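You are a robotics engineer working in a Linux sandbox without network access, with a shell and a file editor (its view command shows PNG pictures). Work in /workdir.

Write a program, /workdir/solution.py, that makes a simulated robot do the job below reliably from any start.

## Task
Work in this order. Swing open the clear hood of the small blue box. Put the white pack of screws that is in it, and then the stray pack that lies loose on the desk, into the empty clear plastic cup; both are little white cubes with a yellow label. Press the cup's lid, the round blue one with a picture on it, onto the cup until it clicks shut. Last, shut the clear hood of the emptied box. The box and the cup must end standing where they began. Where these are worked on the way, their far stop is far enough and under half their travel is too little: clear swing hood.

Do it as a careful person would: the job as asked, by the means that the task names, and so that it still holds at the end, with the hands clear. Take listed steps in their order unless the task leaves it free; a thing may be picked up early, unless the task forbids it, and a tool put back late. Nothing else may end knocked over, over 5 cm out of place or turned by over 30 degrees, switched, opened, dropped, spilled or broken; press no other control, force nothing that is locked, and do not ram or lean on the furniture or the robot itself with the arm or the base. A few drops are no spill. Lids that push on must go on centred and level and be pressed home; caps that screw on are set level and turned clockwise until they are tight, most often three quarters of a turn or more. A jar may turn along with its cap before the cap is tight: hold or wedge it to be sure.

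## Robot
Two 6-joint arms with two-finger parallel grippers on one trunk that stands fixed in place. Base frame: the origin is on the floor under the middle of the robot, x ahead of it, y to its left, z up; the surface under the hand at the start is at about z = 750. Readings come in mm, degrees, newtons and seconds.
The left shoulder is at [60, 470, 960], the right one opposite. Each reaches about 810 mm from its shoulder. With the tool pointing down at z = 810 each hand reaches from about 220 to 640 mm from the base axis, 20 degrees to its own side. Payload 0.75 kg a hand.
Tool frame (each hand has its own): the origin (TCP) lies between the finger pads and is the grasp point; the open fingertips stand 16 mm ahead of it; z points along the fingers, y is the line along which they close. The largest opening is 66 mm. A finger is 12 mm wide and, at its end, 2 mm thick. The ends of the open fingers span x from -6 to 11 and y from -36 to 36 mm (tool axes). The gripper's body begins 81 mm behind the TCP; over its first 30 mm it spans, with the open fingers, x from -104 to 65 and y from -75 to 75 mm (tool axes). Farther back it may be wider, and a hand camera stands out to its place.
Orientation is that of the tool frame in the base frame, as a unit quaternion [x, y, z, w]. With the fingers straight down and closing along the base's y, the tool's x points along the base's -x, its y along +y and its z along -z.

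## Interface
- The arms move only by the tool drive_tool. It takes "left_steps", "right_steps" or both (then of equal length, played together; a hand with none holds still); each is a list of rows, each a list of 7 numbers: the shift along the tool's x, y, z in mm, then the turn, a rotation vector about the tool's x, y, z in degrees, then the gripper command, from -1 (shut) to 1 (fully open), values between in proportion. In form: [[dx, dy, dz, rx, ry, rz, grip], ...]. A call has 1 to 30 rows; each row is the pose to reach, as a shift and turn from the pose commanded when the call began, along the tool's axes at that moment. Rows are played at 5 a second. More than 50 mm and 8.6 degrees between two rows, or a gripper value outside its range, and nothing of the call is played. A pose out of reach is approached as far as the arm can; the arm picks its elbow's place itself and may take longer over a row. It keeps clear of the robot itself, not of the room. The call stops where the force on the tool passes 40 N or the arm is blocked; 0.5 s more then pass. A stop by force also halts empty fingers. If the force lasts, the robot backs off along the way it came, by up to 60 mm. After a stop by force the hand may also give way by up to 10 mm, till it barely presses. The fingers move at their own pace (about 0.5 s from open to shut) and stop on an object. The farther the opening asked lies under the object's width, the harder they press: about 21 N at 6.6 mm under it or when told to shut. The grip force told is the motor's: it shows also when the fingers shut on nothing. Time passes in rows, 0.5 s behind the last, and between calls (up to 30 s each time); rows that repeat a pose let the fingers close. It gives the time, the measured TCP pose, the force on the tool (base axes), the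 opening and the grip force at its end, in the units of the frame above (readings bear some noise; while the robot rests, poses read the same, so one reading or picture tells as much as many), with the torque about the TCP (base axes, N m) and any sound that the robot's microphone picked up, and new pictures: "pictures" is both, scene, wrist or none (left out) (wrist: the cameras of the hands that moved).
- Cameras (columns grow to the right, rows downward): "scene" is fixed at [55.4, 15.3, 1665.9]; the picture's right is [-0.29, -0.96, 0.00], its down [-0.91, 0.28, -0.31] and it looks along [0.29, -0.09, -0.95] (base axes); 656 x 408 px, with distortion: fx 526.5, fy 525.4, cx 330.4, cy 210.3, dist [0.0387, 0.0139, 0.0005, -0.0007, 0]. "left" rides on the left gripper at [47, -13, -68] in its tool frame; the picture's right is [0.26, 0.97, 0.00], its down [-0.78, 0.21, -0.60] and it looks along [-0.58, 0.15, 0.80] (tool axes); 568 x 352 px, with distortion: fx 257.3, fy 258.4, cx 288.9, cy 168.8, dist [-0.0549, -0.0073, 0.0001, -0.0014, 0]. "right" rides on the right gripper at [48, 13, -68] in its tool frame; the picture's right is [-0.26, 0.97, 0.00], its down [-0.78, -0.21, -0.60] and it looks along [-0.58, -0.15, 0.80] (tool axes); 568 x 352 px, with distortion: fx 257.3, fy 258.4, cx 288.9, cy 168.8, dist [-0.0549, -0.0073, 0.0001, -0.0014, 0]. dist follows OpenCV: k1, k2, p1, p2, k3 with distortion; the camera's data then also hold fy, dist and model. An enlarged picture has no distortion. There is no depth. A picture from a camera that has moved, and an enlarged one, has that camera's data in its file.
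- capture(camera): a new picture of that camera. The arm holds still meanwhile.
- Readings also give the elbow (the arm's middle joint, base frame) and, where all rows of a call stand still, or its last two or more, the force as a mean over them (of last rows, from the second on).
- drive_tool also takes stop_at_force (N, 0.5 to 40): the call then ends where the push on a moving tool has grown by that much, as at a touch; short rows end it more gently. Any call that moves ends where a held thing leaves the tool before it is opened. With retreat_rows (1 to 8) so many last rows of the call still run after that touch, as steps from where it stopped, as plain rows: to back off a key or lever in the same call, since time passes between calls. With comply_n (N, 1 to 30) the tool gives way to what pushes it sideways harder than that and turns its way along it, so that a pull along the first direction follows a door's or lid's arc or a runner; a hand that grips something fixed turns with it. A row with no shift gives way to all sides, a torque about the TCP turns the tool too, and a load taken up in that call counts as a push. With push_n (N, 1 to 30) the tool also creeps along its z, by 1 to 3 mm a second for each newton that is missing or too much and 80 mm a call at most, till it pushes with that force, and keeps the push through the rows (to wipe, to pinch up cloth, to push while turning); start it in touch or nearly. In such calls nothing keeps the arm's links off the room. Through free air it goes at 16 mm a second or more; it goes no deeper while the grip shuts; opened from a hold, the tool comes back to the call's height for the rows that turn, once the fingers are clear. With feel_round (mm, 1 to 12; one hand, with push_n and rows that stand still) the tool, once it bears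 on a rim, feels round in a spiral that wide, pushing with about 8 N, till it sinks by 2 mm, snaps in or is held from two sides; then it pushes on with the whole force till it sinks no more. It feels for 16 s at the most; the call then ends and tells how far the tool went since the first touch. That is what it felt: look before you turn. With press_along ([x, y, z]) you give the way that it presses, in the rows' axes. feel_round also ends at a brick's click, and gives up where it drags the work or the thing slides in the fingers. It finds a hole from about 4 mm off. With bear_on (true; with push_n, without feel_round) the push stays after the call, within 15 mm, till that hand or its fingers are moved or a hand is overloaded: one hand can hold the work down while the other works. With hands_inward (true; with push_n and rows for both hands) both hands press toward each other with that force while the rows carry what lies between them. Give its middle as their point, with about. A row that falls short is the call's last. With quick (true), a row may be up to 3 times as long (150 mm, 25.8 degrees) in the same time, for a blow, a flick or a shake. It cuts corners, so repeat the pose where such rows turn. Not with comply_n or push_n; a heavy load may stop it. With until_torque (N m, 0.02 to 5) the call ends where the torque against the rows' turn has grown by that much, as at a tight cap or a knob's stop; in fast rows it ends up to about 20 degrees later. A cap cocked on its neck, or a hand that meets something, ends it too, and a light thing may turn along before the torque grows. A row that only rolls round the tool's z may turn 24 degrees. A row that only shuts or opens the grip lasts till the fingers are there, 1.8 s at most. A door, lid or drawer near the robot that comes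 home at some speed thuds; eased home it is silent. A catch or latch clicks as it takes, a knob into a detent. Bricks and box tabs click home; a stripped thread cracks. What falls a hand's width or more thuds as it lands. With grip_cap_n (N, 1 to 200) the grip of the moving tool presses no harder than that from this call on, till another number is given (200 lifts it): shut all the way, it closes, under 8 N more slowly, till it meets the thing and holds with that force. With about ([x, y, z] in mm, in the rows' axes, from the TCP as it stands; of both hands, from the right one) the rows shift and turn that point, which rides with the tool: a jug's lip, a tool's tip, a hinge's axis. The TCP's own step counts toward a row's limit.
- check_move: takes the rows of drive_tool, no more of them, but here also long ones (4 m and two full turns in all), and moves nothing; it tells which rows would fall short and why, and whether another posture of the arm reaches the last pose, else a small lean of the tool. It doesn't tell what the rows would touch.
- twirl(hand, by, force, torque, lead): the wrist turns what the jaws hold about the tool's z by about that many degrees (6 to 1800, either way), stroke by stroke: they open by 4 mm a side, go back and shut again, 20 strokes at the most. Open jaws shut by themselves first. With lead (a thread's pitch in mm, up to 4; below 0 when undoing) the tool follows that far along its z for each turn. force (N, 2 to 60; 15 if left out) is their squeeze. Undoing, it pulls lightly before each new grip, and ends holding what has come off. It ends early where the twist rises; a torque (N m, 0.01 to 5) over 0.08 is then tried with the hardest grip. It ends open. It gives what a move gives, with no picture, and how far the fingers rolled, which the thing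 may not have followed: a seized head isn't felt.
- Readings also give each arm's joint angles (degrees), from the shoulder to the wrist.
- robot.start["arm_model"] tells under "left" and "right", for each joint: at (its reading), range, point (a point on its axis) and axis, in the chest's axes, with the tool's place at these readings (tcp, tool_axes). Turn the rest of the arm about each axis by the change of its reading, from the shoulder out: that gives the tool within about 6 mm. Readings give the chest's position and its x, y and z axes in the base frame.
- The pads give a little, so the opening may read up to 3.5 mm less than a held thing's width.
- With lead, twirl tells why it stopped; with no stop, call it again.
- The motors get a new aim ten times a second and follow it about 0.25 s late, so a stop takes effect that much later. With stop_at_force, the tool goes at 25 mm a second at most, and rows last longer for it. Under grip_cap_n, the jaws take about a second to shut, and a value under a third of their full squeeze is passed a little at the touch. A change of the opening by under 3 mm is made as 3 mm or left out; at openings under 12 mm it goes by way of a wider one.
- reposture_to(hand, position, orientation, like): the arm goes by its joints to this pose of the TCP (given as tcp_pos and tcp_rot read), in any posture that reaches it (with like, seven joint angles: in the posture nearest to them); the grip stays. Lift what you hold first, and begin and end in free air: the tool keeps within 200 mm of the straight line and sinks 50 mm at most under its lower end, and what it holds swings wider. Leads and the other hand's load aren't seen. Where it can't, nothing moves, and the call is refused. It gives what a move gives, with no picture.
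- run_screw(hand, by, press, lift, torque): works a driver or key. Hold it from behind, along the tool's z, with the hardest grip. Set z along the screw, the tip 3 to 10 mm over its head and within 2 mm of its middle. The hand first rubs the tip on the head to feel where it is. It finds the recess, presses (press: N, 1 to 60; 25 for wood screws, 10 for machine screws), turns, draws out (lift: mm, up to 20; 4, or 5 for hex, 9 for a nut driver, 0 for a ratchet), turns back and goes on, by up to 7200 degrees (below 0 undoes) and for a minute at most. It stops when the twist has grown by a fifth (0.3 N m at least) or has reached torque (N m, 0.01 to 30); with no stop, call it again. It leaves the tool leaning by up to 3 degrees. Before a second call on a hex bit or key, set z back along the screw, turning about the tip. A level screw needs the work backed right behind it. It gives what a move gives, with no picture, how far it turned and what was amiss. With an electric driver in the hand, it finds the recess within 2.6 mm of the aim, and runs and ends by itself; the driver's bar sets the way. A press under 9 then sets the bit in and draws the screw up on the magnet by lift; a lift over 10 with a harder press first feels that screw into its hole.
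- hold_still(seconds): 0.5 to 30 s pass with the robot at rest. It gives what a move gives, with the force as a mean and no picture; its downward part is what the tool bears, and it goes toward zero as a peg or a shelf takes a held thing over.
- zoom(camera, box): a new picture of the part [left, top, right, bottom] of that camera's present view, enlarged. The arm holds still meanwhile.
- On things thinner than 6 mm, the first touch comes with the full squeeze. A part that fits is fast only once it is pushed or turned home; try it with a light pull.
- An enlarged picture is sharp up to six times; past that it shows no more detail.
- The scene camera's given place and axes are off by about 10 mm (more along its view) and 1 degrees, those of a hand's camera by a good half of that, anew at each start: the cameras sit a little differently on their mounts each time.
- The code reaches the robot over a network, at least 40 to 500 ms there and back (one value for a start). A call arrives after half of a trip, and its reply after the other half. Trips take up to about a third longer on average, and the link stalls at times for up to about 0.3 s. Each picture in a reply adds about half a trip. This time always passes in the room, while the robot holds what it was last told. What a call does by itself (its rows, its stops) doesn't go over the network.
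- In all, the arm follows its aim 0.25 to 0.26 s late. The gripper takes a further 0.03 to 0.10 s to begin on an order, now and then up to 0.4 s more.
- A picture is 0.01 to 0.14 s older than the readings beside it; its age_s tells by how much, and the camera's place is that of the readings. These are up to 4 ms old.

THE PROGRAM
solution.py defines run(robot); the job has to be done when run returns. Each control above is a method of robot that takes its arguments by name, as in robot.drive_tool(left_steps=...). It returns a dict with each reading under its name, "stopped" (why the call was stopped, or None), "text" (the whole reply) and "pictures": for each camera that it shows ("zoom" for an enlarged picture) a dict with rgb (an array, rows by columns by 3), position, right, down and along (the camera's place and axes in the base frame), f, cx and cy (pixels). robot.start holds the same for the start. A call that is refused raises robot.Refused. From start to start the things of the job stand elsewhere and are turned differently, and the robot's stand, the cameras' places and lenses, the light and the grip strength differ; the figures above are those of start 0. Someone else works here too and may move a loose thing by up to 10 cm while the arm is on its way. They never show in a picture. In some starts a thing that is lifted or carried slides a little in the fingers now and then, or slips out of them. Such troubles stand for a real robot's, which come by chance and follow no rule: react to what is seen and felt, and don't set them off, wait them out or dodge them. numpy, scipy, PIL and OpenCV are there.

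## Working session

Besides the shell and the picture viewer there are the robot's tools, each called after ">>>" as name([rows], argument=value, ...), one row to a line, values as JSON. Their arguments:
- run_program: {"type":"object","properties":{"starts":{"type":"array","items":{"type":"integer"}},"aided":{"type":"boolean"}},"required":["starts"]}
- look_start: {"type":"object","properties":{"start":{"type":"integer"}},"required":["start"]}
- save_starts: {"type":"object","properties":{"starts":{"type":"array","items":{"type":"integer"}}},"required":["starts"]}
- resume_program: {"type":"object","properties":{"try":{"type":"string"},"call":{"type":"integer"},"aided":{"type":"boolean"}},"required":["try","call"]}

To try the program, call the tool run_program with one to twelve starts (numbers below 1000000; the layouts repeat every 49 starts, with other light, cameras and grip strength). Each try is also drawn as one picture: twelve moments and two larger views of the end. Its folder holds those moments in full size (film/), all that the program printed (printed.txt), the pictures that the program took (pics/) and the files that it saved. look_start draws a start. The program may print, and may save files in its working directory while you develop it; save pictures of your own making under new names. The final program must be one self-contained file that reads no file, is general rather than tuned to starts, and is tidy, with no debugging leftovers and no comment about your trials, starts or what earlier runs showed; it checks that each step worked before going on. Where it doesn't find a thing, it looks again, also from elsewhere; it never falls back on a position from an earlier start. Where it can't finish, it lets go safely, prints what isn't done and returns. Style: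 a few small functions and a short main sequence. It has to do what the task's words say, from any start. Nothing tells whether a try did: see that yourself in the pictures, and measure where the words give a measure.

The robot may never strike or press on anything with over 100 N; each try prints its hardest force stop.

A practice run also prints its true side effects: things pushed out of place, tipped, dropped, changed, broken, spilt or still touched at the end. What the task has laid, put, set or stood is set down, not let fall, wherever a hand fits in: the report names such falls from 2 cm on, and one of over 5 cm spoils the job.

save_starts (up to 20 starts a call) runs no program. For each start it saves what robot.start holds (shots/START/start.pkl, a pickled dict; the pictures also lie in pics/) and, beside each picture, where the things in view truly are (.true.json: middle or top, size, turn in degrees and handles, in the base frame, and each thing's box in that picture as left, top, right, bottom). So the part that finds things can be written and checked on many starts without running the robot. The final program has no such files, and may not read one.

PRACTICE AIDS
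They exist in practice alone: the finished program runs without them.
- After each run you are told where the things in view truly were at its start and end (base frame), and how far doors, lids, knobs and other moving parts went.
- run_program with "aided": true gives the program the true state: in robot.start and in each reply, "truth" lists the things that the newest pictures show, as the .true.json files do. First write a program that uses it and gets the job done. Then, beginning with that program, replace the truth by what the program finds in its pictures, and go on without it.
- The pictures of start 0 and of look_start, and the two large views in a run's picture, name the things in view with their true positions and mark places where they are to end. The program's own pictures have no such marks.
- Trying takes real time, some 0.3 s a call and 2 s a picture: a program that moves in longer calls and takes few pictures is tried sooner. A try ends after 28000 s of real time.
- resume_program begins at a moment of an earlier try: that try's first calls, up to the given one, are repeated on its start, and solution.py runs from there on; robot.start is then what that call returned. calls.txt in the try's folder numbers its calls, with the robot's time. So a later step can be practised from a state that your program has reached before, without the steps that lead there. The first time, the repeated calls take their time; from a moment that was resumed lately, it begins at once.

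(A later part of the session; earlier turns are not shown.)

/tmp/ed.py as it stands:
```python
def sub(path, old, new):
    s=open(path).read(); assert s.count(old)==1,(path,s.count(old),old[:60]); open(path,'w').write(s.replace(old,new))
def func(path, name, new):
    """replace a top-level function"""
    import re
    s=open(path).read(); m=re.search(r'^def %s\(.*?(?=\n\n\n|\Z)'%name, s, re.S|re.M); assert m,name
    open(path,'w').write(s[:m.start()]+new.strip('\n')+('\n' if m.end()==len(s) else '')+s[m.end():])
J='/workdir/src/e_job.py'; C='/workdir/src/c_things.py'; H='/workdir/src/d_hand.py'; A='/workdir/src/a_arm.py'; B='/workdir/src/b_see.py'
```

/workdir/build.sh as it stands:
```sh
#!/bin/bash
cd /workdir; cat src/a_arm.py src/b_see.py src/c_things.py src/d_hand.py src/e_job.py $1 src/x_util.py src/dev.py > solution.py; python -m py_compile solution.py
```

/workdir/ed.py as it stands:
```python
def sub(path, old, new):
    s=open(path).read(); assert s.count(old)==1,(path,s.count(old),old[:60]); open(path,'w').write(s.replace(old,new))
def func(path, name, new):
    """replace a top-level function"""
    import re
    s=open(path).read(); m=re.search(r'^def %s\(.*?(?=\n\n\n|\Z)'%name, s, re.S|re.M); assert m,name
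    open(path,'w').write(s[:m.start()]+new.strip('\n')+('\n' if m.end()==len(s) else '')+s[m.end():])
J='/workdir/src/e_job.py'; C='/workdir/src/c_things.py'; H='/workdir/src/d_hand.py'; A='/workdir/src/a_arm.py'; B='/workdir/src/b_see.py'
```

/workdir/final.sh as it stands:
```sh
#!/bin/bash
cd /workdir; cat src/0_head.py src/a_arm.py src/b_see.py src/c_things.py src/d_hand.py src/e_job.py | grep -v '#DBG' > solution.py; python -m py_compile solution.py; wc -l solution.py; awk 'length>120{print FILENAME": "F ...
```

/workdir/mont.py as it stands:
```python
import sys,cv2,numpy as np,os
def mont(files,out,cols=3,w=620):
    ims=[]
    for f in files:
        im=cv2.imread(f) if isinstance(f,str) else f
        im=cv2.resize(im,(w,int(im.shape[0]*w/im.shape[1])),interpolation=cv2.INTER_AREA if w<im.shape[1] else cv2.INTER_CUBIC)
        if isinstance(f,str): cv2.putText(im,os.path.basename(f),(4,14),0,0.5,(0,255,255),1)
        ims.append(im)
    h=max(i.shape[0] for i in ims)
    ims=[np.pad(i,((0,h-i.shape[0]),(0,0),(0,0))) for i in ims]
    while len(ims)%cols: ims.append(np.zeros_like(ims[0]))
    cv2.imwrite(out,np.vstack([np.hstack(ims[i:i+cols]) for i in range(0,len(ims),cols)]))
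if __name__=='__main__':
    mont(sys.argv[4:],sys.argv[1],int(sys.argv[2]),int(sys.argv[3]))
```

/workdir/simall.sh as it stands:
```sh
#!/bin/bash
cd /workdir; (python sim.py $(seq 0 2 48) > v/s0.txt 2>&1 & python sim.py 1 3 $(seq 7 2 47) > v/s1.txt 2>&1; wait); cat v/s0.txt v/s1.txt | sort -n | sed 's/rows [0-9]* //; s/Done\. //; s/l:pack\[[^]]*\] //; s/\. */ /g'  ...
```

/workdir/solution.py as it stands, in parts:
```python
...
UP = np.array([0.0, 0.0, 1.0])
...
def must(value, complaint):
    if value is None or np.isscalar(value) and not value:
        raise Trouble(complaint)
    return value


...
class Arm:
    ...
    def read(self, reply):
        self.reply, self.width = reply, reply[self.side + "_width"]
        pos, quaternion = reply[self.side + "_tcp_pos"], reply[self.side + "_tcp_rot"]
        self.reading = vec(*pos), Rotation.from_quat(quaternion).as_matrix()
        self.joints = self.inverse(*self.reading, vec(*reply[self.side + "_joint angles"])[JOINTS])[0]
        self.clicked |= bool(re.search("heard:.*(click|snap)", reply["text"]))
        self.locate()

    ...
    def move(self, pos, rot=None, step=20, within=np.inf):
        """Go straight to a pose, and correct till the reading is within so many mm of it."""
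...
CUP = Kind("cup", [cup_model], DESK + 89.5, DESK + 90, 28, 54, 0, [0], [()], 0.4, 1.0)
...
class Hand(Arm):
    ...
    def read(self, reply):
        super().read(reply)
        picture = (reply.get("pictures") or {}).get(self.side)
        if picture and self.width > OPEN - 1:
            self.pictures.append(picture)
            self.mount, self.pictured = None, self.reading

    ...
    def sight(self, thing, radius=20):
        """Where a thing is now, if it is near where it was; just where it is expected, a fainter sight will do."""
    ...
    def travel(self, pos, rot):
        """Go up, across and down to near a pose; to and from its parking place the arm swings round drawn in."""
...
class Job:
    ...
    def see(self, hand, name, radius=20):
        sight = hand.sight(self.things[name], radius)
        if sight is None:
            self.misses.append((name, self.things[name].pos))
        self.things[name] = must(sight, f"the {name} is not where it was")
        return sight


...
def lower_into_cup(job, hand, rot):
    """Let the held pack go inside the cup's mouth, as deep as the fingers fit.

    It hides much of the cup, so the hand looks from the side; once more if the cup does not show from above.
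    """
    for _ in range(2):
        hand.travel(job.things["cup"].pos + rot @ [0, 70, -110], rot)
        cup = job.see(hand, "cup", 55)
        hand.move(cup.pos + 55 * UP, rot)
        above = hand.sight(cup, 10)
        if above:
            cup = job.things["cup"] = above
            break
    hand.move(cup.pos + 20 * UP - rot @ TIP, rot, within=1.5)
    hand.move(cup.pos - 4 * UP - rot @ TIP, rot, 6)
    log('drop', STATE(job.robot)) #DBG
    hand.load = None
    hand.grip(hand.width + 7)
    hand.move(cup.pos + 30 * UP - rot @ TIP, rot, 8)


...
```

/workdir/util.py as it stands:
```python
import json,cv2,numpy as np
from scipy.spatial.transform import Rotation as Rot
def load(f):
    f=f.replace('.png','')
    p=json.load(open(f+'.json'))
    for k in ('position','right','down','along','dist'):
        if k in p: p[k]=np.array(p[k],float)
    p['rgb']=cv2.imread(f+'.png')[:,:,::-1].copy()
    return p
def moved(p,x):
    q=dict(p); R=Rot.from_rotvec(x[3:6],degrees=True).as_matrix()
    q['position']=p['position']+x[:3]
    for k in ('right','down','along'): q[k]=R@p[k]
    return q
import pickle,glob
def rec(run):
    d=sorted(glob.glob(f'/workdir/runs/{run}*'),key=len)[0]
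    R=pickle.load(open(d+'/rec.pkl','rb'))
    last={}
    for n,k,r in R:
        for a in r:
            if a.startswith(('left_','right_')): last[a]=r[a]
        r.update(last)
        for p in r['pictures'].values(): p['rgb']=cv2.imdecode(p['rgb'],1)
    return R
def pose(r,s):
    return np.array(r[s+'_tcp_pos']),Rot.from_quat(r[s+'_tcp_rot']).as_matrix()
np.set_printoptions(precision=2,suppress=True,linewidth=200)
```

```bash
cd /workdir && cat src/a_arm.py; grep -n "sight cup\|TROUBLE\|incup\|drop" runs/056_start1227/printed.txt | cut -c1-200 | head -70
```

```text
import re
from collections import namedtuple
from contextlib import suppress
from copy import copy
from itertools import islice, product

import cv2
import numpy as np
from scipy.ndimage import gaussian_filter
from scipy.optimize import least_squares
from scipy.spatial.transform import Rotation

DESK = 750.0
MOUNT = (173.0, 839.0)      # front and top of the stand that the arms are fixed to, and keep clear of
CRUISE = DESK + 180         # height of the TCP on its way over the things
UP = np.array([0.0, 0.0, 1.0])
TIP = np.array([3.2, 0.0, 16.0])    # between the fingertips, in the tool's axes
OPEN = 66.0
SPAN = (565.0, 585.0)       # from shoulder to wrist: at ease, and at the most
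JOINTS = [0, 1, 3, 4, 5, 6]
# Degrees by which each joint trails its command, going up and going down.
FRICTION = {1: np.array([.12, .6, .45, .15, .15, .15]), -1: -np.array([.12, 1.35, .45, .15, .25, .15])}
PLAY = np.array([0.8, 0.7, 1.0, 2.2, 1.8, 3.5])     # degrees by which the joints may be off their readings
STIFFNESS = 80.0            # of a joint: N mm of work per degree, for each degree that it is held back


class Trouble(Exception):
    """A step could not be done."""


class Slip(Trouble):
    """A thing has left the fingers."""


def must(value, complaint):
    if value is None or np.isscalar(value) and not value:
        raise Trouble(complaint)
    return value


def vec(*values):
    return np.array(values, float)


def unit(v):
    return v / np.linalg.norm(v, axis=-1, keepdims=True)


def apart(a, b):
    """Distance seen from above."""
    return np.linalg.norm(np.asarray(a)[..., :2] - np.asarray(b)[..., :2], axis=-1)


def at_height(point, z):
    return vec(point[0], point[1], z)


def heading(direction):
    return np.degrees(np.arctan2(direction[1], direction[0]))


def turn(rotvec):
    return cv2.Rodrigues(np.radians(vec(*rotvec)))[0]


def turn_of(matrix):
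    return Rotation.from_matrix(matrix).as_rotvec(degrees=True)


def attitude(yaw, pitch=0.0):
    """Tool axes with the camera looking toward yaw and the fingers down, then leant that way by pitch."""
    return turn([0, 0, yaw]) @ turn([0, -pitch, 0]) @ np.diag([-1.0, 1, -1])


def easing(steps):
    """Parts of a way, none longer than one of so many steps, slowing toward the end."""
    return 1 - np.linspace(1, 0, int(1.3 * steps) + 2)[1:] ** 1.3


# ---------------------------------------------------------------- arms

class Arm:
    """Moves one soft arm, leading each joint by its friction.

    reading and aim are poses as the motors know them. The joints are truly off by offsets,
    which gives the tool's true pose, pos and rot.
    """

    def __init__(self, robot, side):
        self.robot, self.side = robot, side
        self.model = robot.start["arm_model"][side]
        self.chest = vec(*robot.start["chest position"])
        self.shoulder = self.chest + self.model["point"][1]
        self.wrist = np.array(self.model["tool_axes"]) @ (vec(*self.model["point"][5]) - self.model["tcp"])
        self.lead, self.offsets = dict(FRICTION), np.zeros(6)
        self.opening, self.load, self.clicked = OPEN, None, False
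        self.read(robot.start)
        self.aim = self.reading

    def read(self, reply):
        self.reply, self.width = reply, reply[self.side + "_width"]
        pos, quaternion = reply[self.side + "_tcp_pos"], reply[self.side + "_tcp_rot"]
        self.reading = vec(*pos), Rotation.from_quat(quaternion).as_matrix()
        self.joints = self.inverse(*self.reading, vec(*reply[self.side + "_joint angles"])[JOINTS])[0]
        self.clicked |= bool(re.search("heard:.*(click|snap)", reply["text"]))
        self.locate()

    def locate(self):
        self.pos, self.rot, self.jacobian = self.forward(self.joints + self.offsets)

    def forward(self, joints):
        """Tool pose and Jacobian (mm and degrees per degree) at these joint angles."""
        rot, shift, axes, points = np.eye(3), self.chest, [], []
        for j, angle in zip(JOINTS, joints):
            axis, point = unit(vec(*self.model["axis"][j])), vec(*self.model["point"][j])
            axes.append(rot @ axis)
            points.append(rot @ point + shift)
            step = turn(axis * (angle - self.model["at"][j]))
            shift, rot = shift + rot @ (point - step @ point), rot @ step
        pos = rot @ self.model["tcp"] + shift
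        jacobian = np.c_[np.radians(np.cross(axes, pos - points)), axes].T
        return pos, rot @ np.transpose(self.model["tool_axes"]), jacobian

    def inverse(self, pos, rot, joints=None):
        """Joint angles for a pose, the Jacobian there, and by how much they miss it."""
        joints = vec(*self.model["at"])[JOINTS] if joints is None else joints
        for _ in range(40):
            now, axes, jacobian = self.forward(joints)
            miss = np.r_[pos - now, turn_of(rot @ axes.T)]
            if np.linalg.norm(miss) < 0.02:
                break
            step = np.linalg.solve(jacobian.T @ jacobian + 1e-3 * np.eye(6), jacobian.T @ miss)
            joints = np.clip(joints + step / max(1, np.abs(step).max() / 15),
                             *np.array(self.model["range"])[JOINTS].T)
        return joints, jacobian, np.linalg.norm(miss)

    def span(self, pos, rot):
        return np.linalg.norm(pos + rot @ self.wrist - self.shoulder)

    def reaches(self, pos, rot, span=SPAN[-1]):
        """Is the pose within reach, with the elbow and the wrist well bent?"""
        if self.span(pos, rot) > span:
            return False
        joints, _, miss = self.inverse(pos, rot)
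        return miss < 0.5 and 20 < joints[4] < 118 and abs(joints[5]) < 166

    def drawn_in(self, pos, rot):
        """A place brought toward the shoulder till the arm is at ease; stretched, it reads false forces."""
        arm = pos + rot @ self.wrist - self.shoulder
        excess = np.linalg.norm(arm[:2]) - np.sqrt(SPAN[0] ** 2 - arm[2] ** 2)
        return pos - max(excess, 0) * unit(at_height(arm, 0))

    def bearing(self, point):
        return heading(point - self.shoulder)

    def send(self, poses, **options):
        """Command these poses, with one more wherever two lie too far apart for a row."""
        steps = []
        for (before, axes), (pos, rot) in zip([self.aim] + poses, poses):
            twist = turn_of(rot @ axes.T)
            if np.linalg.norm(pos - before) > 48 or np.linalg.norm(twist) > 8.3:
                steps.append(((before + pos) / 2, turn(twist / 2) @ axes))
            steps.append((pos, rot))
        for first in range(0, len(steps), 30):
            part, (pos, rot) = steps[first:first + 30], self.aim
            rows = [[*(rot.T @ (p - pos)), *turn_of(rot.T @ r), self.opening / 33 - 1] for p, r in part]
            self.read(self.robot.drive_tool(**{self.side + "_steps": np.array(rows).tolist()}, **options))
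            self.aim = part[-1]
            stop = self.hindrance()
            if stop:
                self.aim = self.reading
            if self.load and self.width < self.load.width - 8:
                name, self.load = self.load.name, None
                raise Slip(f"the {name} has slipped from the fingers")
            if stop:
                must("left the tool" in stop, f"the {self.side} arm was stopped: {stop}")
                return self.send(steps[first + int(re.search(r"\d+", stop)[0]):], **options)

    def hindrance(self):
        """Why the last call fell short, if it did. A hand that presses too hard may be eased off without a word."""
        if self.reading[0][2] - self.aim[0][2] > max(20, 5 * self.reply[self.side + "_contact_force"][2]):
            return self.reply["stopped"] or "its push was taken off"
        return self.reply["stopped"] or "out of reach" in self.reply["text"] and "out of reach"

    def lag(self):
        """How far each joint trails its command."""
        return self.inverse(*self.aim, self.joints)[0] - self.joints

    def follow(self, poses, push=None, **options):
        """Pass through the poses, bearing down with push newtons; in free air, learn the joints' friction."""
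        joints = mark = self.joints + self.offsets
        lead, run, commands = np.clip(self.lag(), -2.5, 2.5), np.zeros(6), []
        for pos, rot in poses:
            joints, jacobian, miss = self.inverse(pos, rot, joints)
            must(miss < 10, f"the {self.side} arm does not reach that far")
            change = np.where(np.abs(joints - mark) > 0.06, joints - mark, 0)
            run, mark = np.where(run * change < 0, change, run + change), mark + change
            strain = -(push or 0) * jacobian[2] / STIFFNESS
            if push is not None:
                lead = np.where(run == 0, 0, lead)
            for way in (1, -1):
                lead = np.where(np.where(change == 0, strain, change) * way > 0.05, self.lead[way], lead)
            commands.append(self.forward(joints - self.offsets + lead + strain)[:2])
        self.send(commands + commands[-1:], **options)
        if push is None:
            for way in (1, -1):
                lag = np.clip(self.lag(), FRICTION[way] - 0.6, FRICTION[way] + 0.6)
                self.lead[way] = np.where(run * way > 0, 0.4 * self.lead[way] + 0.6 * lag, self.lead[way])

    def swing(self, pos, rot, **options):
        """Go to a pose with all joints turning evenly, which keeps the whole way within reach."""
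        start, poses = self.joints + self.offsets, []
        change = self.inverse(pos, rot)[0] - start
        for part in easing(max(np.linalg.norm(change) / 5.5, np.linalg.norm(pos - self.pos) / 30)):
            point, axes, _ = self.forward(start + part * change)
            poses.append((at_height(point, max(point[2], min(self.pos[2], pos[2]) - 5)), axes))
        self.follow(poses, **options)
        log(self.side, 'swing', pos, 'err', self.pos - pos, 'low', min(p[2] for p, _ in poses)) #DBG

    def move(self, pos, rot=None, step=20, within=np.inf):
        """Go straight to a pose, and correct till the reading is within so many mm of it."""
        rot = self.rot if rot is None else rot
        for _ in range(4):
            shift, twist = pos - self.pos, turn_of(rot @ self.rot.T)
            parts = easing(max(np.linalg.norm(shift) / step, np.linalg.norm(twist) / 5))
            self.follow([(self.pos + shift * part, turn(twist * part) @ self.rot) for part in parts])
            log(self.side, 'move', pos, 'err', self.pos - pos, turn_of(self.rot @ rot.T), 'F', vec(*self.reply[self.side + '_contact_force']), 'w', self.width) #DBG
            if np.linalg.norm(self.pos - pos) < within:
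                break

    def ease(self):
        """Stop pushing without moving; fingers that open under load wedge on a thing, or flick it away."""
        self.follow([(self.pos, self.rot)] * 2, 0)

    def grip(self, opening, force=200):
        self.opening = opening
        self.send([self.aim] * (4 if force == 200 else 9), grip_cap_n=force)
        log(self.side, 'grip', opening, force, '->', self.width, self.reply[self.side + '_gripper_force']) #DBG
        return self.width
```

```bash
cd /workdir && cat g.sh; ./g.sh 056_start1227 "sight cup|TROUBLE|incup|drop|right move" 175 200 220; cat ev.py; cat dv.py
```

```text
#!/bin/bash
# g.sh rundir regex from to width
grep -E "$2" /workdir/runs/$1/log.txt | awk -v a=${3:-0} -v b=${4:-9999} '{i=substr($1,2)+0; if(i>=a&&i<=b)print}' | sed 's/np.float64//g; s/\(\.[0-9][0-9]\)[0-9]*/\1/g; s/  */ /g; s/\[ /[/g; s/\.0\([],]\)/\1/g; s/TRUE err/e/' | cut -c1-${5:-130}
[176] right move [333.2 -319.2 815. ] err [0.5 1.7 0.2] [0.3 -0. 0.3] F [2.7 -0.3 6.9] w 65.9
[178] right move [334.3 -314.2 796.6] err [0.1 1.7 0.4] [0.3 -0.2 0.1] F [2.6 -0.5 6.7] w 44.1
[179] right move [334.3 -314.2 796.6] err [-0.9 0.5 -0.3] [-0. 0.2 -0.5] F [-2.7 -0.7 3.2] w 44.1
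[180] right move [335.6 -309.2 777.3] err [0.6 2.2 0.4] [0.4 0.1 -0. ] F [-6.9 -5.2 6.7] w 44.1
[182] right move [332.6 -320.4 825.7] err [-0.7 0.1 -1.3] [0.1 0.1 0.1] F [8.5 4.5 -9.1] w 25.3
[183] right move [331.9 -320.3 930. ] err [-1.9 -1.9 -1.6] [-0. 0.4 -0. ] F [1.3 1.4 -10.3] w 25.3
[186] right move [362.9 -32.3 949.5] err [2.4 -1.1 -1.1] [-0.6 -0.6 -0.4] F [-2.4 -1.1 -3. ] w 25.3
[187] right sight cup [419.2 -7.2 839.2] [1.4 -0.4 0. ] [] 0.22
[187] TROUBLE the cup is not where it was [('hood', 71.9, [457, 76, 788]), ('screws', [426, -61, 783], 6), ('cup', [425, -62, 795], 0), ('screws', [359, -39, 933], 15), ('lid', [430, -250, 863], 0)]
[189] right move [317.8 -29.6 804.7] err [2.5 -0.5 0.9] [-0. -0.1 0. ] F [0.4 2.9 4.9] w 25.3
[190] right move [317.8 -29.6 779.7] err [2.4 -0.5 0.5] [0.1 -0. -0.4] F [1.8 2.4 5.2] w 25.3
[192] right move [319.7 -30.7 819.2] err [-1.7 -0.7 -3.4] [-0.4 0.1 -0. ] F [0.8 0. -9.2] w 41.2
[193] right move [318. -31.4 930. ] err [-1.2 -0.1 0.6] [-0. 0.2 0.2] F [0.7 0.2 -7.9] w 65.9
[196] right move [279.8 -599.9 1040.1] err [-0.3 0.8 -2.4] [1.2 -0.7 0.1] F [-0.2 0.1 -5. ] w 65.9
"""evidence sheet for unaided runs: python ev.py RUN [out]: per start: look into cup 1, 2, shut cup, shut box"""
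import sys,glob,json,os,cv2,numpy as np
from mont import mont
ims=[]
for d in sorted(glob.glob('/workdir/runs/%s*'%sys.argv[1])):
    Z=sorted(glob.glob(d+'/pics/*_zoom.json')); N=[int(os.path.basename(z)[:-10]) for z in Z]; o=np.argsort(N); Z=[Z[i] for i in o]; N=sorted(N)
    Jn=[json.load(open(z)) for z in Z]; hand=[i for i,j in enumerate(Jn) if j['position'][2]<1300]
    pairs=[i for i in hand if i-1 in hand and N[i]==N[i-1]+1 and np.allclose(Jn[i]['position'],Jn[i-1]['position'],atol=1) and Jn[i]['position'][2]>940 and Jn[i]['along'][2]<-.7][-2:]
    def blue(i):
        im=cv2.imread(Z[i][:-4]+'png').astype(float); return ((im[...,0]>150)&(im[...,0]>1.8*im[...,2])).mean()
    lid=[i for i in hand if i>pairs[-1] and blue(i)>.04 and Jn[i]['position'][2]>940][-1:] if pairs else []
    box=[i for i in hand if abs(Jn[i]['along'][1]+.55)<.15 and abs(Jn[i]['along'][0]-.48)<.15 and abs(Jn[i]['along'][2]+.66)<.1][-1:]
    row=pairs+lid+box
    for k in range(4):
        im=cv2.resize(cv2.imread(Z[row[k]][:-4]+'png'),(200,150),interpolation=cv2.INTER_AREA) if k<len(row) else np.zeros((150,200,3),np.uint8)
        cv2.putText(im,(d.split('start')[1]+' ' if k==0 else '')+(str(N[row[k]]) if k<len(row) else ''),(3,13),0,.45,(0,255,255),1); ims.append(im)
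mont(ims,sys.argv[2] if len(sys.argv)>2 else '/workdir/v/a.png',8,200)
import sys,os,copy,time
from util import *
from mont import mont
def log(*a): pass
for f in ('a_arm','b_see','c_things'):
    if os.path.exists(f'/workdir/src/{f}.py'): exec(open(f'/workdir/src/{f}.py').read())
def tr(r,name): return [t for t in r['truth'] if t['name']==name]
def draw(pic,v,feats,scale=1.5,gain=1.4):
    im=np.clip((np.exp(v.light[...,::-1])-12)*gain,0,255).astype(np.uint8)
    im=cv2.resize(im,None,fx=scale,fy=scale,interpolation=cv2.INTER_CUBIC)
    for f in feats:
        P=f[1] if isinstance(f,tuple) else f
        for p in v.pixel(P.reshape(-1,2,3)).mean(1):
            if np.isfinite(p).all() and abs(p).max()<5000: cv2.circle(im,(int(round((p[0]+.5)*scale-.5)),int(round((p[1]+.5)*scale-.5))),1,(0,0,255),-1)
    return im
def show(v,model,s,scale=1.5,gain=1.2): 
    return draw(0,v,[e.pieces@s.rot.T+s.pos for e in model((v.place-s.pos)@s.rot,*s.extra)],scale,gain)
def toolview(r,c):
    v=View(r['pictures'][c]);t,R=pose(r,c); v.place=R.T@(v.place-t); v.axes=v.axes@R; return v
def calib(R,c):
    P=[r for n,k,r in R if c in r['pictures'] and r[c+'_width']>65]
    pic=dict(P[0]['pictures'][c]); pic['rgb']=np.mean([r['pictures'][c]['rgb'] for r in P],0).astype(np.float32)
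    t,o=pose(P[0],c); v=View(pic).moved(-o.T@t,o.T)
    S=[snap(v,finger_model,vec(x,y,z),np.eye(3),[6,6,6,.4,.4,.4],12) for x in (-8,0,8) for y in (-8,0,8) for z in (-7,7)]
    return max(S,key=lambda s:s.match)
def cview(r,c,m,key='zoom'):
    t,o=pose(r,c)
    return View(r['pictures'][key]).moved(-o.T@t,o.T).moved(-m.rot.T@m.pos,m.rot.T).moved(t,o)
```

```bash
cd /workdir && cp -r src bak/src_056 && python - <<'EOF'
exec(open('/workdir/ed.py').read())
sub(J,'''    It hides much of the cup, so the hand looks from the side; once more if the cup does not show from above.
    """
    for _ in range(2):
        hand.travel(job.things["cup"].pos + rot @ [0, 70, -110], rot)
        cup = job.see(hand, "cup", 55)
        hand.move(cup.pos + 55 * UP, rot)
        above = hand.sight(cup, 10)
        if above:
            cup = job.things["cup"] = above
            break
''','''    It hides much of the cup, so the hand looks from one side and from above, and if need be from the other side.
    """
    seen = None
    for side in (-100, 80):
        hand.travel(job.things["cup"].pos + rot @ [0, side, -110], rot)
        seen = hand.sight(job.things["cup"], 55) or seen
        cup = seen or job.things["cup"]
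        hand.move(cup.pos + 55 * UP, rot)
        above = hand.sight(cup, 10)
        if above and (seen or above.match > CUP.least):
            seen = above
            break
    cup = job.things["cup"] = must(seen, "the cup is not where it was")
''')
EOF
./build.sh; wc -l solution.py
```

```text
1413 solution.py
```

>>> run_program(starts=[1227,1236,1237,1238], aided=true)

```text
start 1227: the program ran to its end; ended at 655 s after 301 calls; force stops 0; side effects: none; picture: runs/057_start1227/film.png
truly, at the start (base frame, mm): clear swing hood middle [468.0, 75.0, 803.0], turned to -0.0 degrees (shut 0.0, open 72.0); sealed pack of screws middle [467.0, 75.0, 765.0], turned -90.0 degrees; clear water cup middle [437.0, -6.0, 795.0], turned 178.0 degrees; sealed pack of screws middle [379.0, -285.0, 761.0], turned -128.0 degrees; blue cup lid middle [430.0, -250.0, 863.0], turned -90.0 degrees; white talc bottle middle [430.0, -250.0, 803.0], turned -90.0 degrees; blue bottle cap middle [538.0, 279.0, 1061.0], turned -50.0 degrees; loudspeaker module middle [534.0, -168.0, 755.0], turned -87.0 degrees; white phone battery middle [583.0, -146.0, 755.0], turned -87.0 degrees; used tissue wad middle [596.0, -201.0, 753.0]; opened grey phone middle [597.0, -145.0, 753.0], turned -87.0 degrees; large water bottle middle [538.0, 279.0, 907.0], turned -50.0 degrees; green main board middle [616.0, -300.0, 755.0], turned 112.0 degrees; red precision screwdriver middle [609.0, -46.0, 754.0], turned -131.0 degrees; blue swing-hood box middle [479.0, 75.0, 772.0], turned -90.0 degrees; black main board middle [646.0, -142.0, 755.0], turned -87.0 degrees
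truly, at the end (base frame, mm): clear swing hood middle [467.0, 75.0, 803.0], turned to -0.0 degrees (shut 0.0, open 72.0); sealed pack of screws middle [439.0, -6.0, 780.0], turned -143.0 degrees; clear water cup middle [438.0, -7.0, 795.0], turned 178.0 degrees; blue bottle cap middle [538.0, 279.0, 1061.0], turned -50.0 degrees; large water bottle middle [538.0, 279.0, 907.0], turned -50.0 degrees; black head mount plate middle [524.0, -495.0, 758.0], turned -86.0 degrees; short side strap middle [522.0, -459.0, 757.0]; black head strap middle [568.0, -497.0, 759.0]; light blue taped cable middle [536.0, -653.0, 713.0]; white talc bottle cap middle [430.0, -250.0, 855.0], turned -90.0 degrees
truly, parts that move: clear swing hood turns from 0 (shut) to 72 (open) degrees: -0 at the start, -0 to 72 on the way, -0 at the end; watch bracelet end turns from 0 (shut) to 100 (open) degrees: -0 at the start, -0 to -0 on the way, -0 at the end
Done.

start 1236: the program ran to its end; ended at 544 s after 279 calls; force stops 0; side effects: none; picture: runs/057_start1236/film.png
truly, at the start (base frame, mm): clear swing hood middle [468.0, 75.0, 803.0], turned to -0.0 degrees (shut 0.0, open 72.0); sealed pack of screws middle [467.0, 75.0, 765.0], turned -90.0 degrees; clear water cup middle [303.0, 45.0, 795.0], turned 68.0 degrees; sealed pack of screws middle [318.0, -281.0, 761.0], turned -119.0 degrees; blue cup lid middle [430.0, -250.0, 863.0], turned -90.0 degrees; white talc bottle middle [430.0, -250.0, 803.0], turned -90.0 degrees; blue bottle cap middle [538.0, 279.0, 1061.0], turned -50.0 degrees; blue swing-hood box middle [479.0, 75.0, 772.0], turned -90.0 degrees; large water bottle middle [538.0, 279.0, 907.0], turned -50.0 degrees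; loudspeaker module middle [534.0, -168.0, 755.0], turned -87.0 degrees; white phone battery middle [583.0, -146.0, 755.0], turned -87.0 degrees; opened grey phone middle [597.0, -145.0, 753.0], turned -87.0 degrees; used tissue wad middle [596.0, -201.0, 753.0]; red precision screwdriver middle [609.0, -46.0, 754.0], turned -131.0 degrees; steel wristwatch middle [732.0, 63.0, 899.0], turned -62.0 degrees; black main board middle [647.0, -142.0, 755.0], turned -87.0 degrees
truly, at the end (base frame, mm): clear swing hood middle [466.0, 74.0, 803.0], turned to -0.0 degrees (shut 0.0, open 72.0); sealed pack of screws middle [305.0, 47.0, 781.0], turned -121.0 degrees; clear water cup middle [305.0, 47.0, 795.0], turned 72.0 degrees; sealed pack of screws middle [304.0, 48.0, 803.0], turned 152.0 degrees; blue bottle cap middle [538.0, 279.0, 1061.0], turned -50.0 degrees; large water bottle middle [538.0, 279.0, 907.0], turned -50.0 degrees; black head mount plate middle [524.0, -494.0, 758.0], turned -86.0 degrees; short side strap middle [522.0, -459.0, 757.0]; black head strap middle [568.0, -496.0, 759.0]; light blue taped cable middle [536.0, -653.0, 713.0]; white talc bottle cap middle [430.0, -250.0, 855.0], turned -90.0 degrees; blue cup lid middle [305.0, 47.0, 840.0], turned -52.0 degrees
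truly, parts that move: clear swing hood turns from 0 (shut) to 72 (open) degrees: -0 at the start, -0 to 72 on the way, -0 at the end; watch bracelet end turns from 0 (shut) to 100 (open) degrees: -0 at the start, -0 to -0 on the way, -0 at the end; warmer switch slides from 0 (shut) to 16 (open) mm: -0 at the start, -0 to -0 on the way, -0 at the end
Done.

start 1237: the program ran to its end; ended at 506 s after 238 calls; force stops 0; side effects: none; picture: runs/057_start1237/film.png
truly, at the start (base frame, mm): clear swing hood middle [468.0, 25.0, 803.0], turned to -0.0 degrees (shut 0.0, open 72.0); sealed pack of screws middle [467.0, 25.0, 765.0], turned -90.0 degrees; clear water cup middle [290.0, -185.0, 795.0], turned -46.0 degrees; sealed pack of screws middle [288.0, -375.0, 761.0], turned -125.0 degrees; blue bottle cap middle [538.0, 229.0, 1061.0], turned -50.0 degrees; blue swing-hood box middle [479.0, 25.0, 772.0], turned -90.0 degrees; large water bottle middle [538.0, 229.0, 907.0], turned -50.0 degrees; blue cup lid middle [430.0, -300.0, 863.0], turned -90.0 degrees; white talc bottle middle [430.0, -300.0, 803.0], turned -90.0 degrees; red precision screwdriver middle [609.0, -96.0, 754.0], turned -131.0 degrees; steel wristwatch middle [732.0, 13.0, 899.0], turned -62.0 degrees; loudspeaker module middle [534.0, -218.0, 755.0], turned -87.0 degrees; small black screwdriver middle [654.0, -7.0, 753.0], turned 58.0 degrees; blue pry stick middle [673.0, -35.0, 753.0], turned -120.0 degrees; white phone battery middle [583.0, -196.0, 755.0], turned -87.0 degrees; clear tool bag middle [675.0, -31.0, 755.0]
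truly, at the end (base frame, mm): clear swing hood middle [466.0, 26.0, 803.0], turned to -0.0 degrees (shut 0.0, open 72.0); clear water cup middle [292.0, -184.0, 795.0], turned -41.0 degrees; blue bottle cap middle [538.0, 229.0, 1061.0], turned -50.0 degrees; black head mount plate middle [524.0, -544.0, 758.0], turned -86.0 degrees; large water bottle middle [538.0, 229.0, 907.0], turned -50.0 degrees; short side strap middle [522.0, -509.0, 757.0]; white talc bottle cap middle [430.0, -300.0, 855.0], turned -90.0 degrees; white talc bottle middle [430.0, -300.0, 803.0], turned -90.0 degrees; light blue taped cable middle [536.0, -703.0, 713.0]
truly, parts that move: clear swing hood turns from 0 (shut) to 72 (open) degrees: -0 at the start, -0 to 72 on the way, -0 at the end
Done.

start 1238: the program ran to its end; ended at 483 s after 246 calls; force stops 0; side effects: none; picture: runs/057_start1238/film.png
truly, at the start (base frame, mm): clear swing hood middle [518.0, 75.0, 803.0], turned to -0.0 degrees (shut 0.0, open 72.0); sealed pack of screws middle [517.0, 75.0, 765.0], turned -90.0 degrees; clear water cup middle [424.0, -112.0, 795.0], turned 102.0 degrees; sealed pack of screws middle [320.0, -227.0, 761.0], turned -13.0 degrees; blue cup lid middle [480.0, -250.0, 863.0], turned -90.0 degrees; white talc bottle middle [480.0, -250.0, 803.0], turned -90.0 degrees; blue bottle cap middle [588.0, 279.0, 1061.0], turned -50.0 degrees; large water bottle middle [588.0, 279.0, 907.0], turned -50.0 degrees; blue swing-hood box middle [529.0, 75.0, 772.0], turned -90.0 degrees; loudspeaker module middle [584.0, -168.0, 755.0], turned -87.0 degrees; white phone battery middle [633.0, -146.0, 755.0], turned -87.0 degrees; used tissue wad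 middle [646.0, -201.0, 753.0]; opened grey phone middle [647.0, -145.0, 753.0], turned -87.0 degrees; green main board middle [666.0, -300.0, 755.0], turned 112.0 degrees; red precision screwdriver middle [659.0, -46.0, 754.0], turned -131.0 degrees
truly, at the end (base frame, mm): clear swing hood middle [519.0, 74.0, 803.0], turned to -0.0 degrees (shut 0.0, open 72.0); clear water cup middle [424.0, -112.0, 795.0], turned 105.0 degrees; blue bottle cap middle [588.0, 279.0, 1061.0], turned -50.0 degrees; large water bottle middle [588.0, 279.0, 907.0], turned -50.0 degrees; black head mount plate middle [574.0, -494.0, 758.0], turned -86.0 degrees; short side strap middle [572.0, -459.0, 757.0]; white talc bottle cap middle [480.0, -250.0, 855.0], turned -90.0 degrees; light blue taped cable middle [586.0, -653.0, 713.0]
truly, parts that move: clear swing hood turns from 0 (shut) to 72 (open) degrees: -0 at the start, -0 to 72 on the way, -0 at the end; watch bracelet end turns from 0 (shut) to 100 (open) degrees: -0 at the start, -0 to -0 on the way, -0 at the end
Done.
```

```bash
cd /workdir && python au.py 057; for s in 1227 1236 1237 1238; do echo == $s; grep -n -B8 "\] drop" runs/057_start$s/log.txt | grep -E "sight cup|->|drop" | sed 's/np.float64//g; s/\(\.[0-9][0-9]\)[0-9]*/\1/g; s/  */ /g' | cut -c1-150 | grep -v drop; done
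```

```text
057_start1227 lift 0 tilt {'cup': 2, 'lid': 2} off {} lid [([-1, -1, 45], 2)] press [] ['221:snap', '265:click'] []
057_start1236 lift 1.0 tilt {'cup': 2, 'lid': 2, 'box': 2} off {'cup': 2, 'box': 2} lid [([0, 0, 45], 1)] press [] ['201:snap', '243:click'] []
057_start1237 lift 0 tilt {} off {'cup': 2, 'box': 2} lid [([-1, -1, 46], 0)] press ['8'] ['188:snap', '227:click'] []
057_start1238 lift 0 tilt {} off {} lid [([0, -1, 46], 1)] press ['19'] ['194:snap', '235:click'] []
== 1227
156-[139] right sight cup [439.2 -62.7 840.7] [ 0. -0.6 -0. ] [] 0.76
157-[139] -> [439.6 -62.8 839.5] off [ 0. -0.1 0.4 -0.4 -2.7 7.7] TRUE err [13.6 -0.8] 
159-[141] right sight cup [433.2 -61.4 838.9] [-0.4 -1.3 0.1] [] 0.62
160-[141] -> [427.5 -61.1 839.5] off [ 0.1 -0.4 0.8 0.4 -2.2 4.4] TRUE err [1.5 0.9] 
208-[184] right sight cup [427.4 -63.4 843. ] [-0.1 0.5 -0.1] [] 0.73
209-[184] -> [427.9 -63.6 839.5] off [ 0.1 -0.2 0.4 0.5 -1.8 4.1] TRUE err [ 2.9 -1.6] 
211-[186] right sight cup [426.7 -61.1 840.8] [ 1.8 -2.9 -0.1] [] 0.37
212-[186] -> [426.2 -61.4 839.5] off [ 0.1 -0.3 0.5 0.6 -1.7 4. ] TRUE err [1.2 0.6] 
== 1236
155-[138] right sight cup [313. -64. 838.1] [0.3 0.4 0. ] [] 0.64
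156-[138] -> [313. -63.7 839.5] off [0.1 0. 0.5 0.3 1.8 0.9] TRUE err [-12. 0.3] 
158-[140] right sight cup [311.8 -62.9 839.3] [ 0.6 -0.6 0. ] [] 0.46
159-[140] -> [310.5 -64.7 839.5] off [ 0.1 -0.2 0.9 0.4 1.8 0.9] TRUE err [-14.5 -0.7] 
188-[165] right sight cup [310.4 -65.3 838.7] [0.8 0.2 0. ] [] 0.58
189-[165] -> [310.4 -65.4 839.5] off [ 0.1 -0.1 0.7 0.4 2.2 0.9] TRUE err [-14.6 -1.4] 
191-[167] right sight cup [309.8 -65.1 840.5] [ 1.2 -1.5 -0. ] [] 0.51
192-[167] -> [309.3 -65.9 839.5] off [ 0.1 -0.2 0.9 0.4 2.2 0.8] TRUE err [-15.7 -1.9] 
== 1237
132-[119] right sight cup [ 284.4 -194.5 841.8] [-0. 0.3 -0.1] [] 0.83
133-[119] -> [ 286.4 -193.1 839.5] off [-0. -0.8 1.3 1.4 -0.6 -0.4] TRUE err [-3.6 -8.1] 
135-[121] right sight cup [ 288.4 -187.5 839.2] [-0.6 0.2 -0. ] [] 0.54
136-[121] -> [ 288.5 -187.8 839.5] off [-0.1 -1. 1.6 1.5 -1. 3. ] TRUE err [-1.5 -2.8] 
165-[145] right sight cup [ 288.5 -187.8 840. ] [ 1.2 0.1 -0. ] [] 0.7
166-[145] -> [ 288.6 -188.1 839.5] off [-0.1 -1. 1.5 1.5 -0.9 3.1] TRUE err [-1.4 -3.1] 
168-[147] right sight cup [ 288.9 -187.3 839.2] [-0.5 0. 0. ] [] 0.44
169-[147] -> [ 288.7 -187.2 839.5] off [-0.1 -1. 1.6 1.5 -0.9 3.3] TRUE err [-1.3 -2.2] 
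== 1238
132-[119] right sight cup [ 422.3 -116.9 838.7] [0.2 0.2 0. ] [] 0.66
133-[119] -> [ 421.7 -117.1 839.5] off [-0. -0.1 0.4 -1.5 1.3 0.4] TRUE err [-2.3 -5.1] 
135-[121] right sight cup [ 419.4 -116.7 838.7] [-0.7 0.4 0. ] [] 0.53
136-[121] -> [ 417.7 -116.9 839.5] off [ 0. -0.3 0.6 -1.3 1.4 -0.5] TRUE err [-6.3 -4.9] 
167-[146] right sight cup [ 417.4 -116. 840.1] [-0.5 0.6 -0. ] [] 0.46
168-[146] -> [ 416.8 -116. 839.5] off [ 0. -0.4 0.8 -1.1 1.2 -0.7] TRUE err [-7.2 -4. ] 
```

```bash
cd /workdir && ./simall.sh >/dev/null 2>&1; grep -c Done v/s0.txt v/s1.txt; ./final.sh; wc -l solution.py; awk 'length>120' solution.py; grep -n "DBG\|log(\|TRUTH\|STATE\|open(" solution.py; head -12 solution.py; python -m pyflakes solution.py 2>&1 | head
```

```text
v/s0.txt:25
v/s1.txt:23
1338 solution.py
solution.py: 470: 123
1338 solution.py
    """The blue tray and hinge pins, and the clear hood swung open by an angle; from the left, its far cheek tells most."""
266:        self.light = light = np.log(cv2.GaussianBlur(rgb.astype(np.float32), (0, 0), 0.8) + 20)
"""Open the box's hood, put both packs of screws into the cup, press the lid on, and shut the hood.

Things are found by fitting their outlines to the pictures: roughly in the scene camera, then closely
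in the camera of the hand that works on them. The left hand works the hood and empties the box, the
right one fills and shuts the cup. A cup that stands in the way is set aside and brought back.
"""
import re
from collections import namedtuple
from contextlib import suppress
from copy import copy
from itertools import islice, product

python3.13: No module named pyflakes
```

```bash
cd /workdir && python - <<'EOF'
exec(open('/workdir/ed.py').read())
sub(C,'"""The blue tray and hinge pins, and the clear hood swung open by an angle; from the left, its far cheek tells most."""','"""The blue tray and hinge pins, and the clear hood swung open by an angle; from the left, only its far cheek."""')
EOF
./final.sh; awk 'length>120' solution.py; python -c "import ast;ast.parse(open('solution.py').read())"; md5sum solution.py; cp solution.py bak/solution_058.py
```

```text
1338 solution.py
9f7d7f3c24cfe69b5427338d80f5effa  solution.py
```

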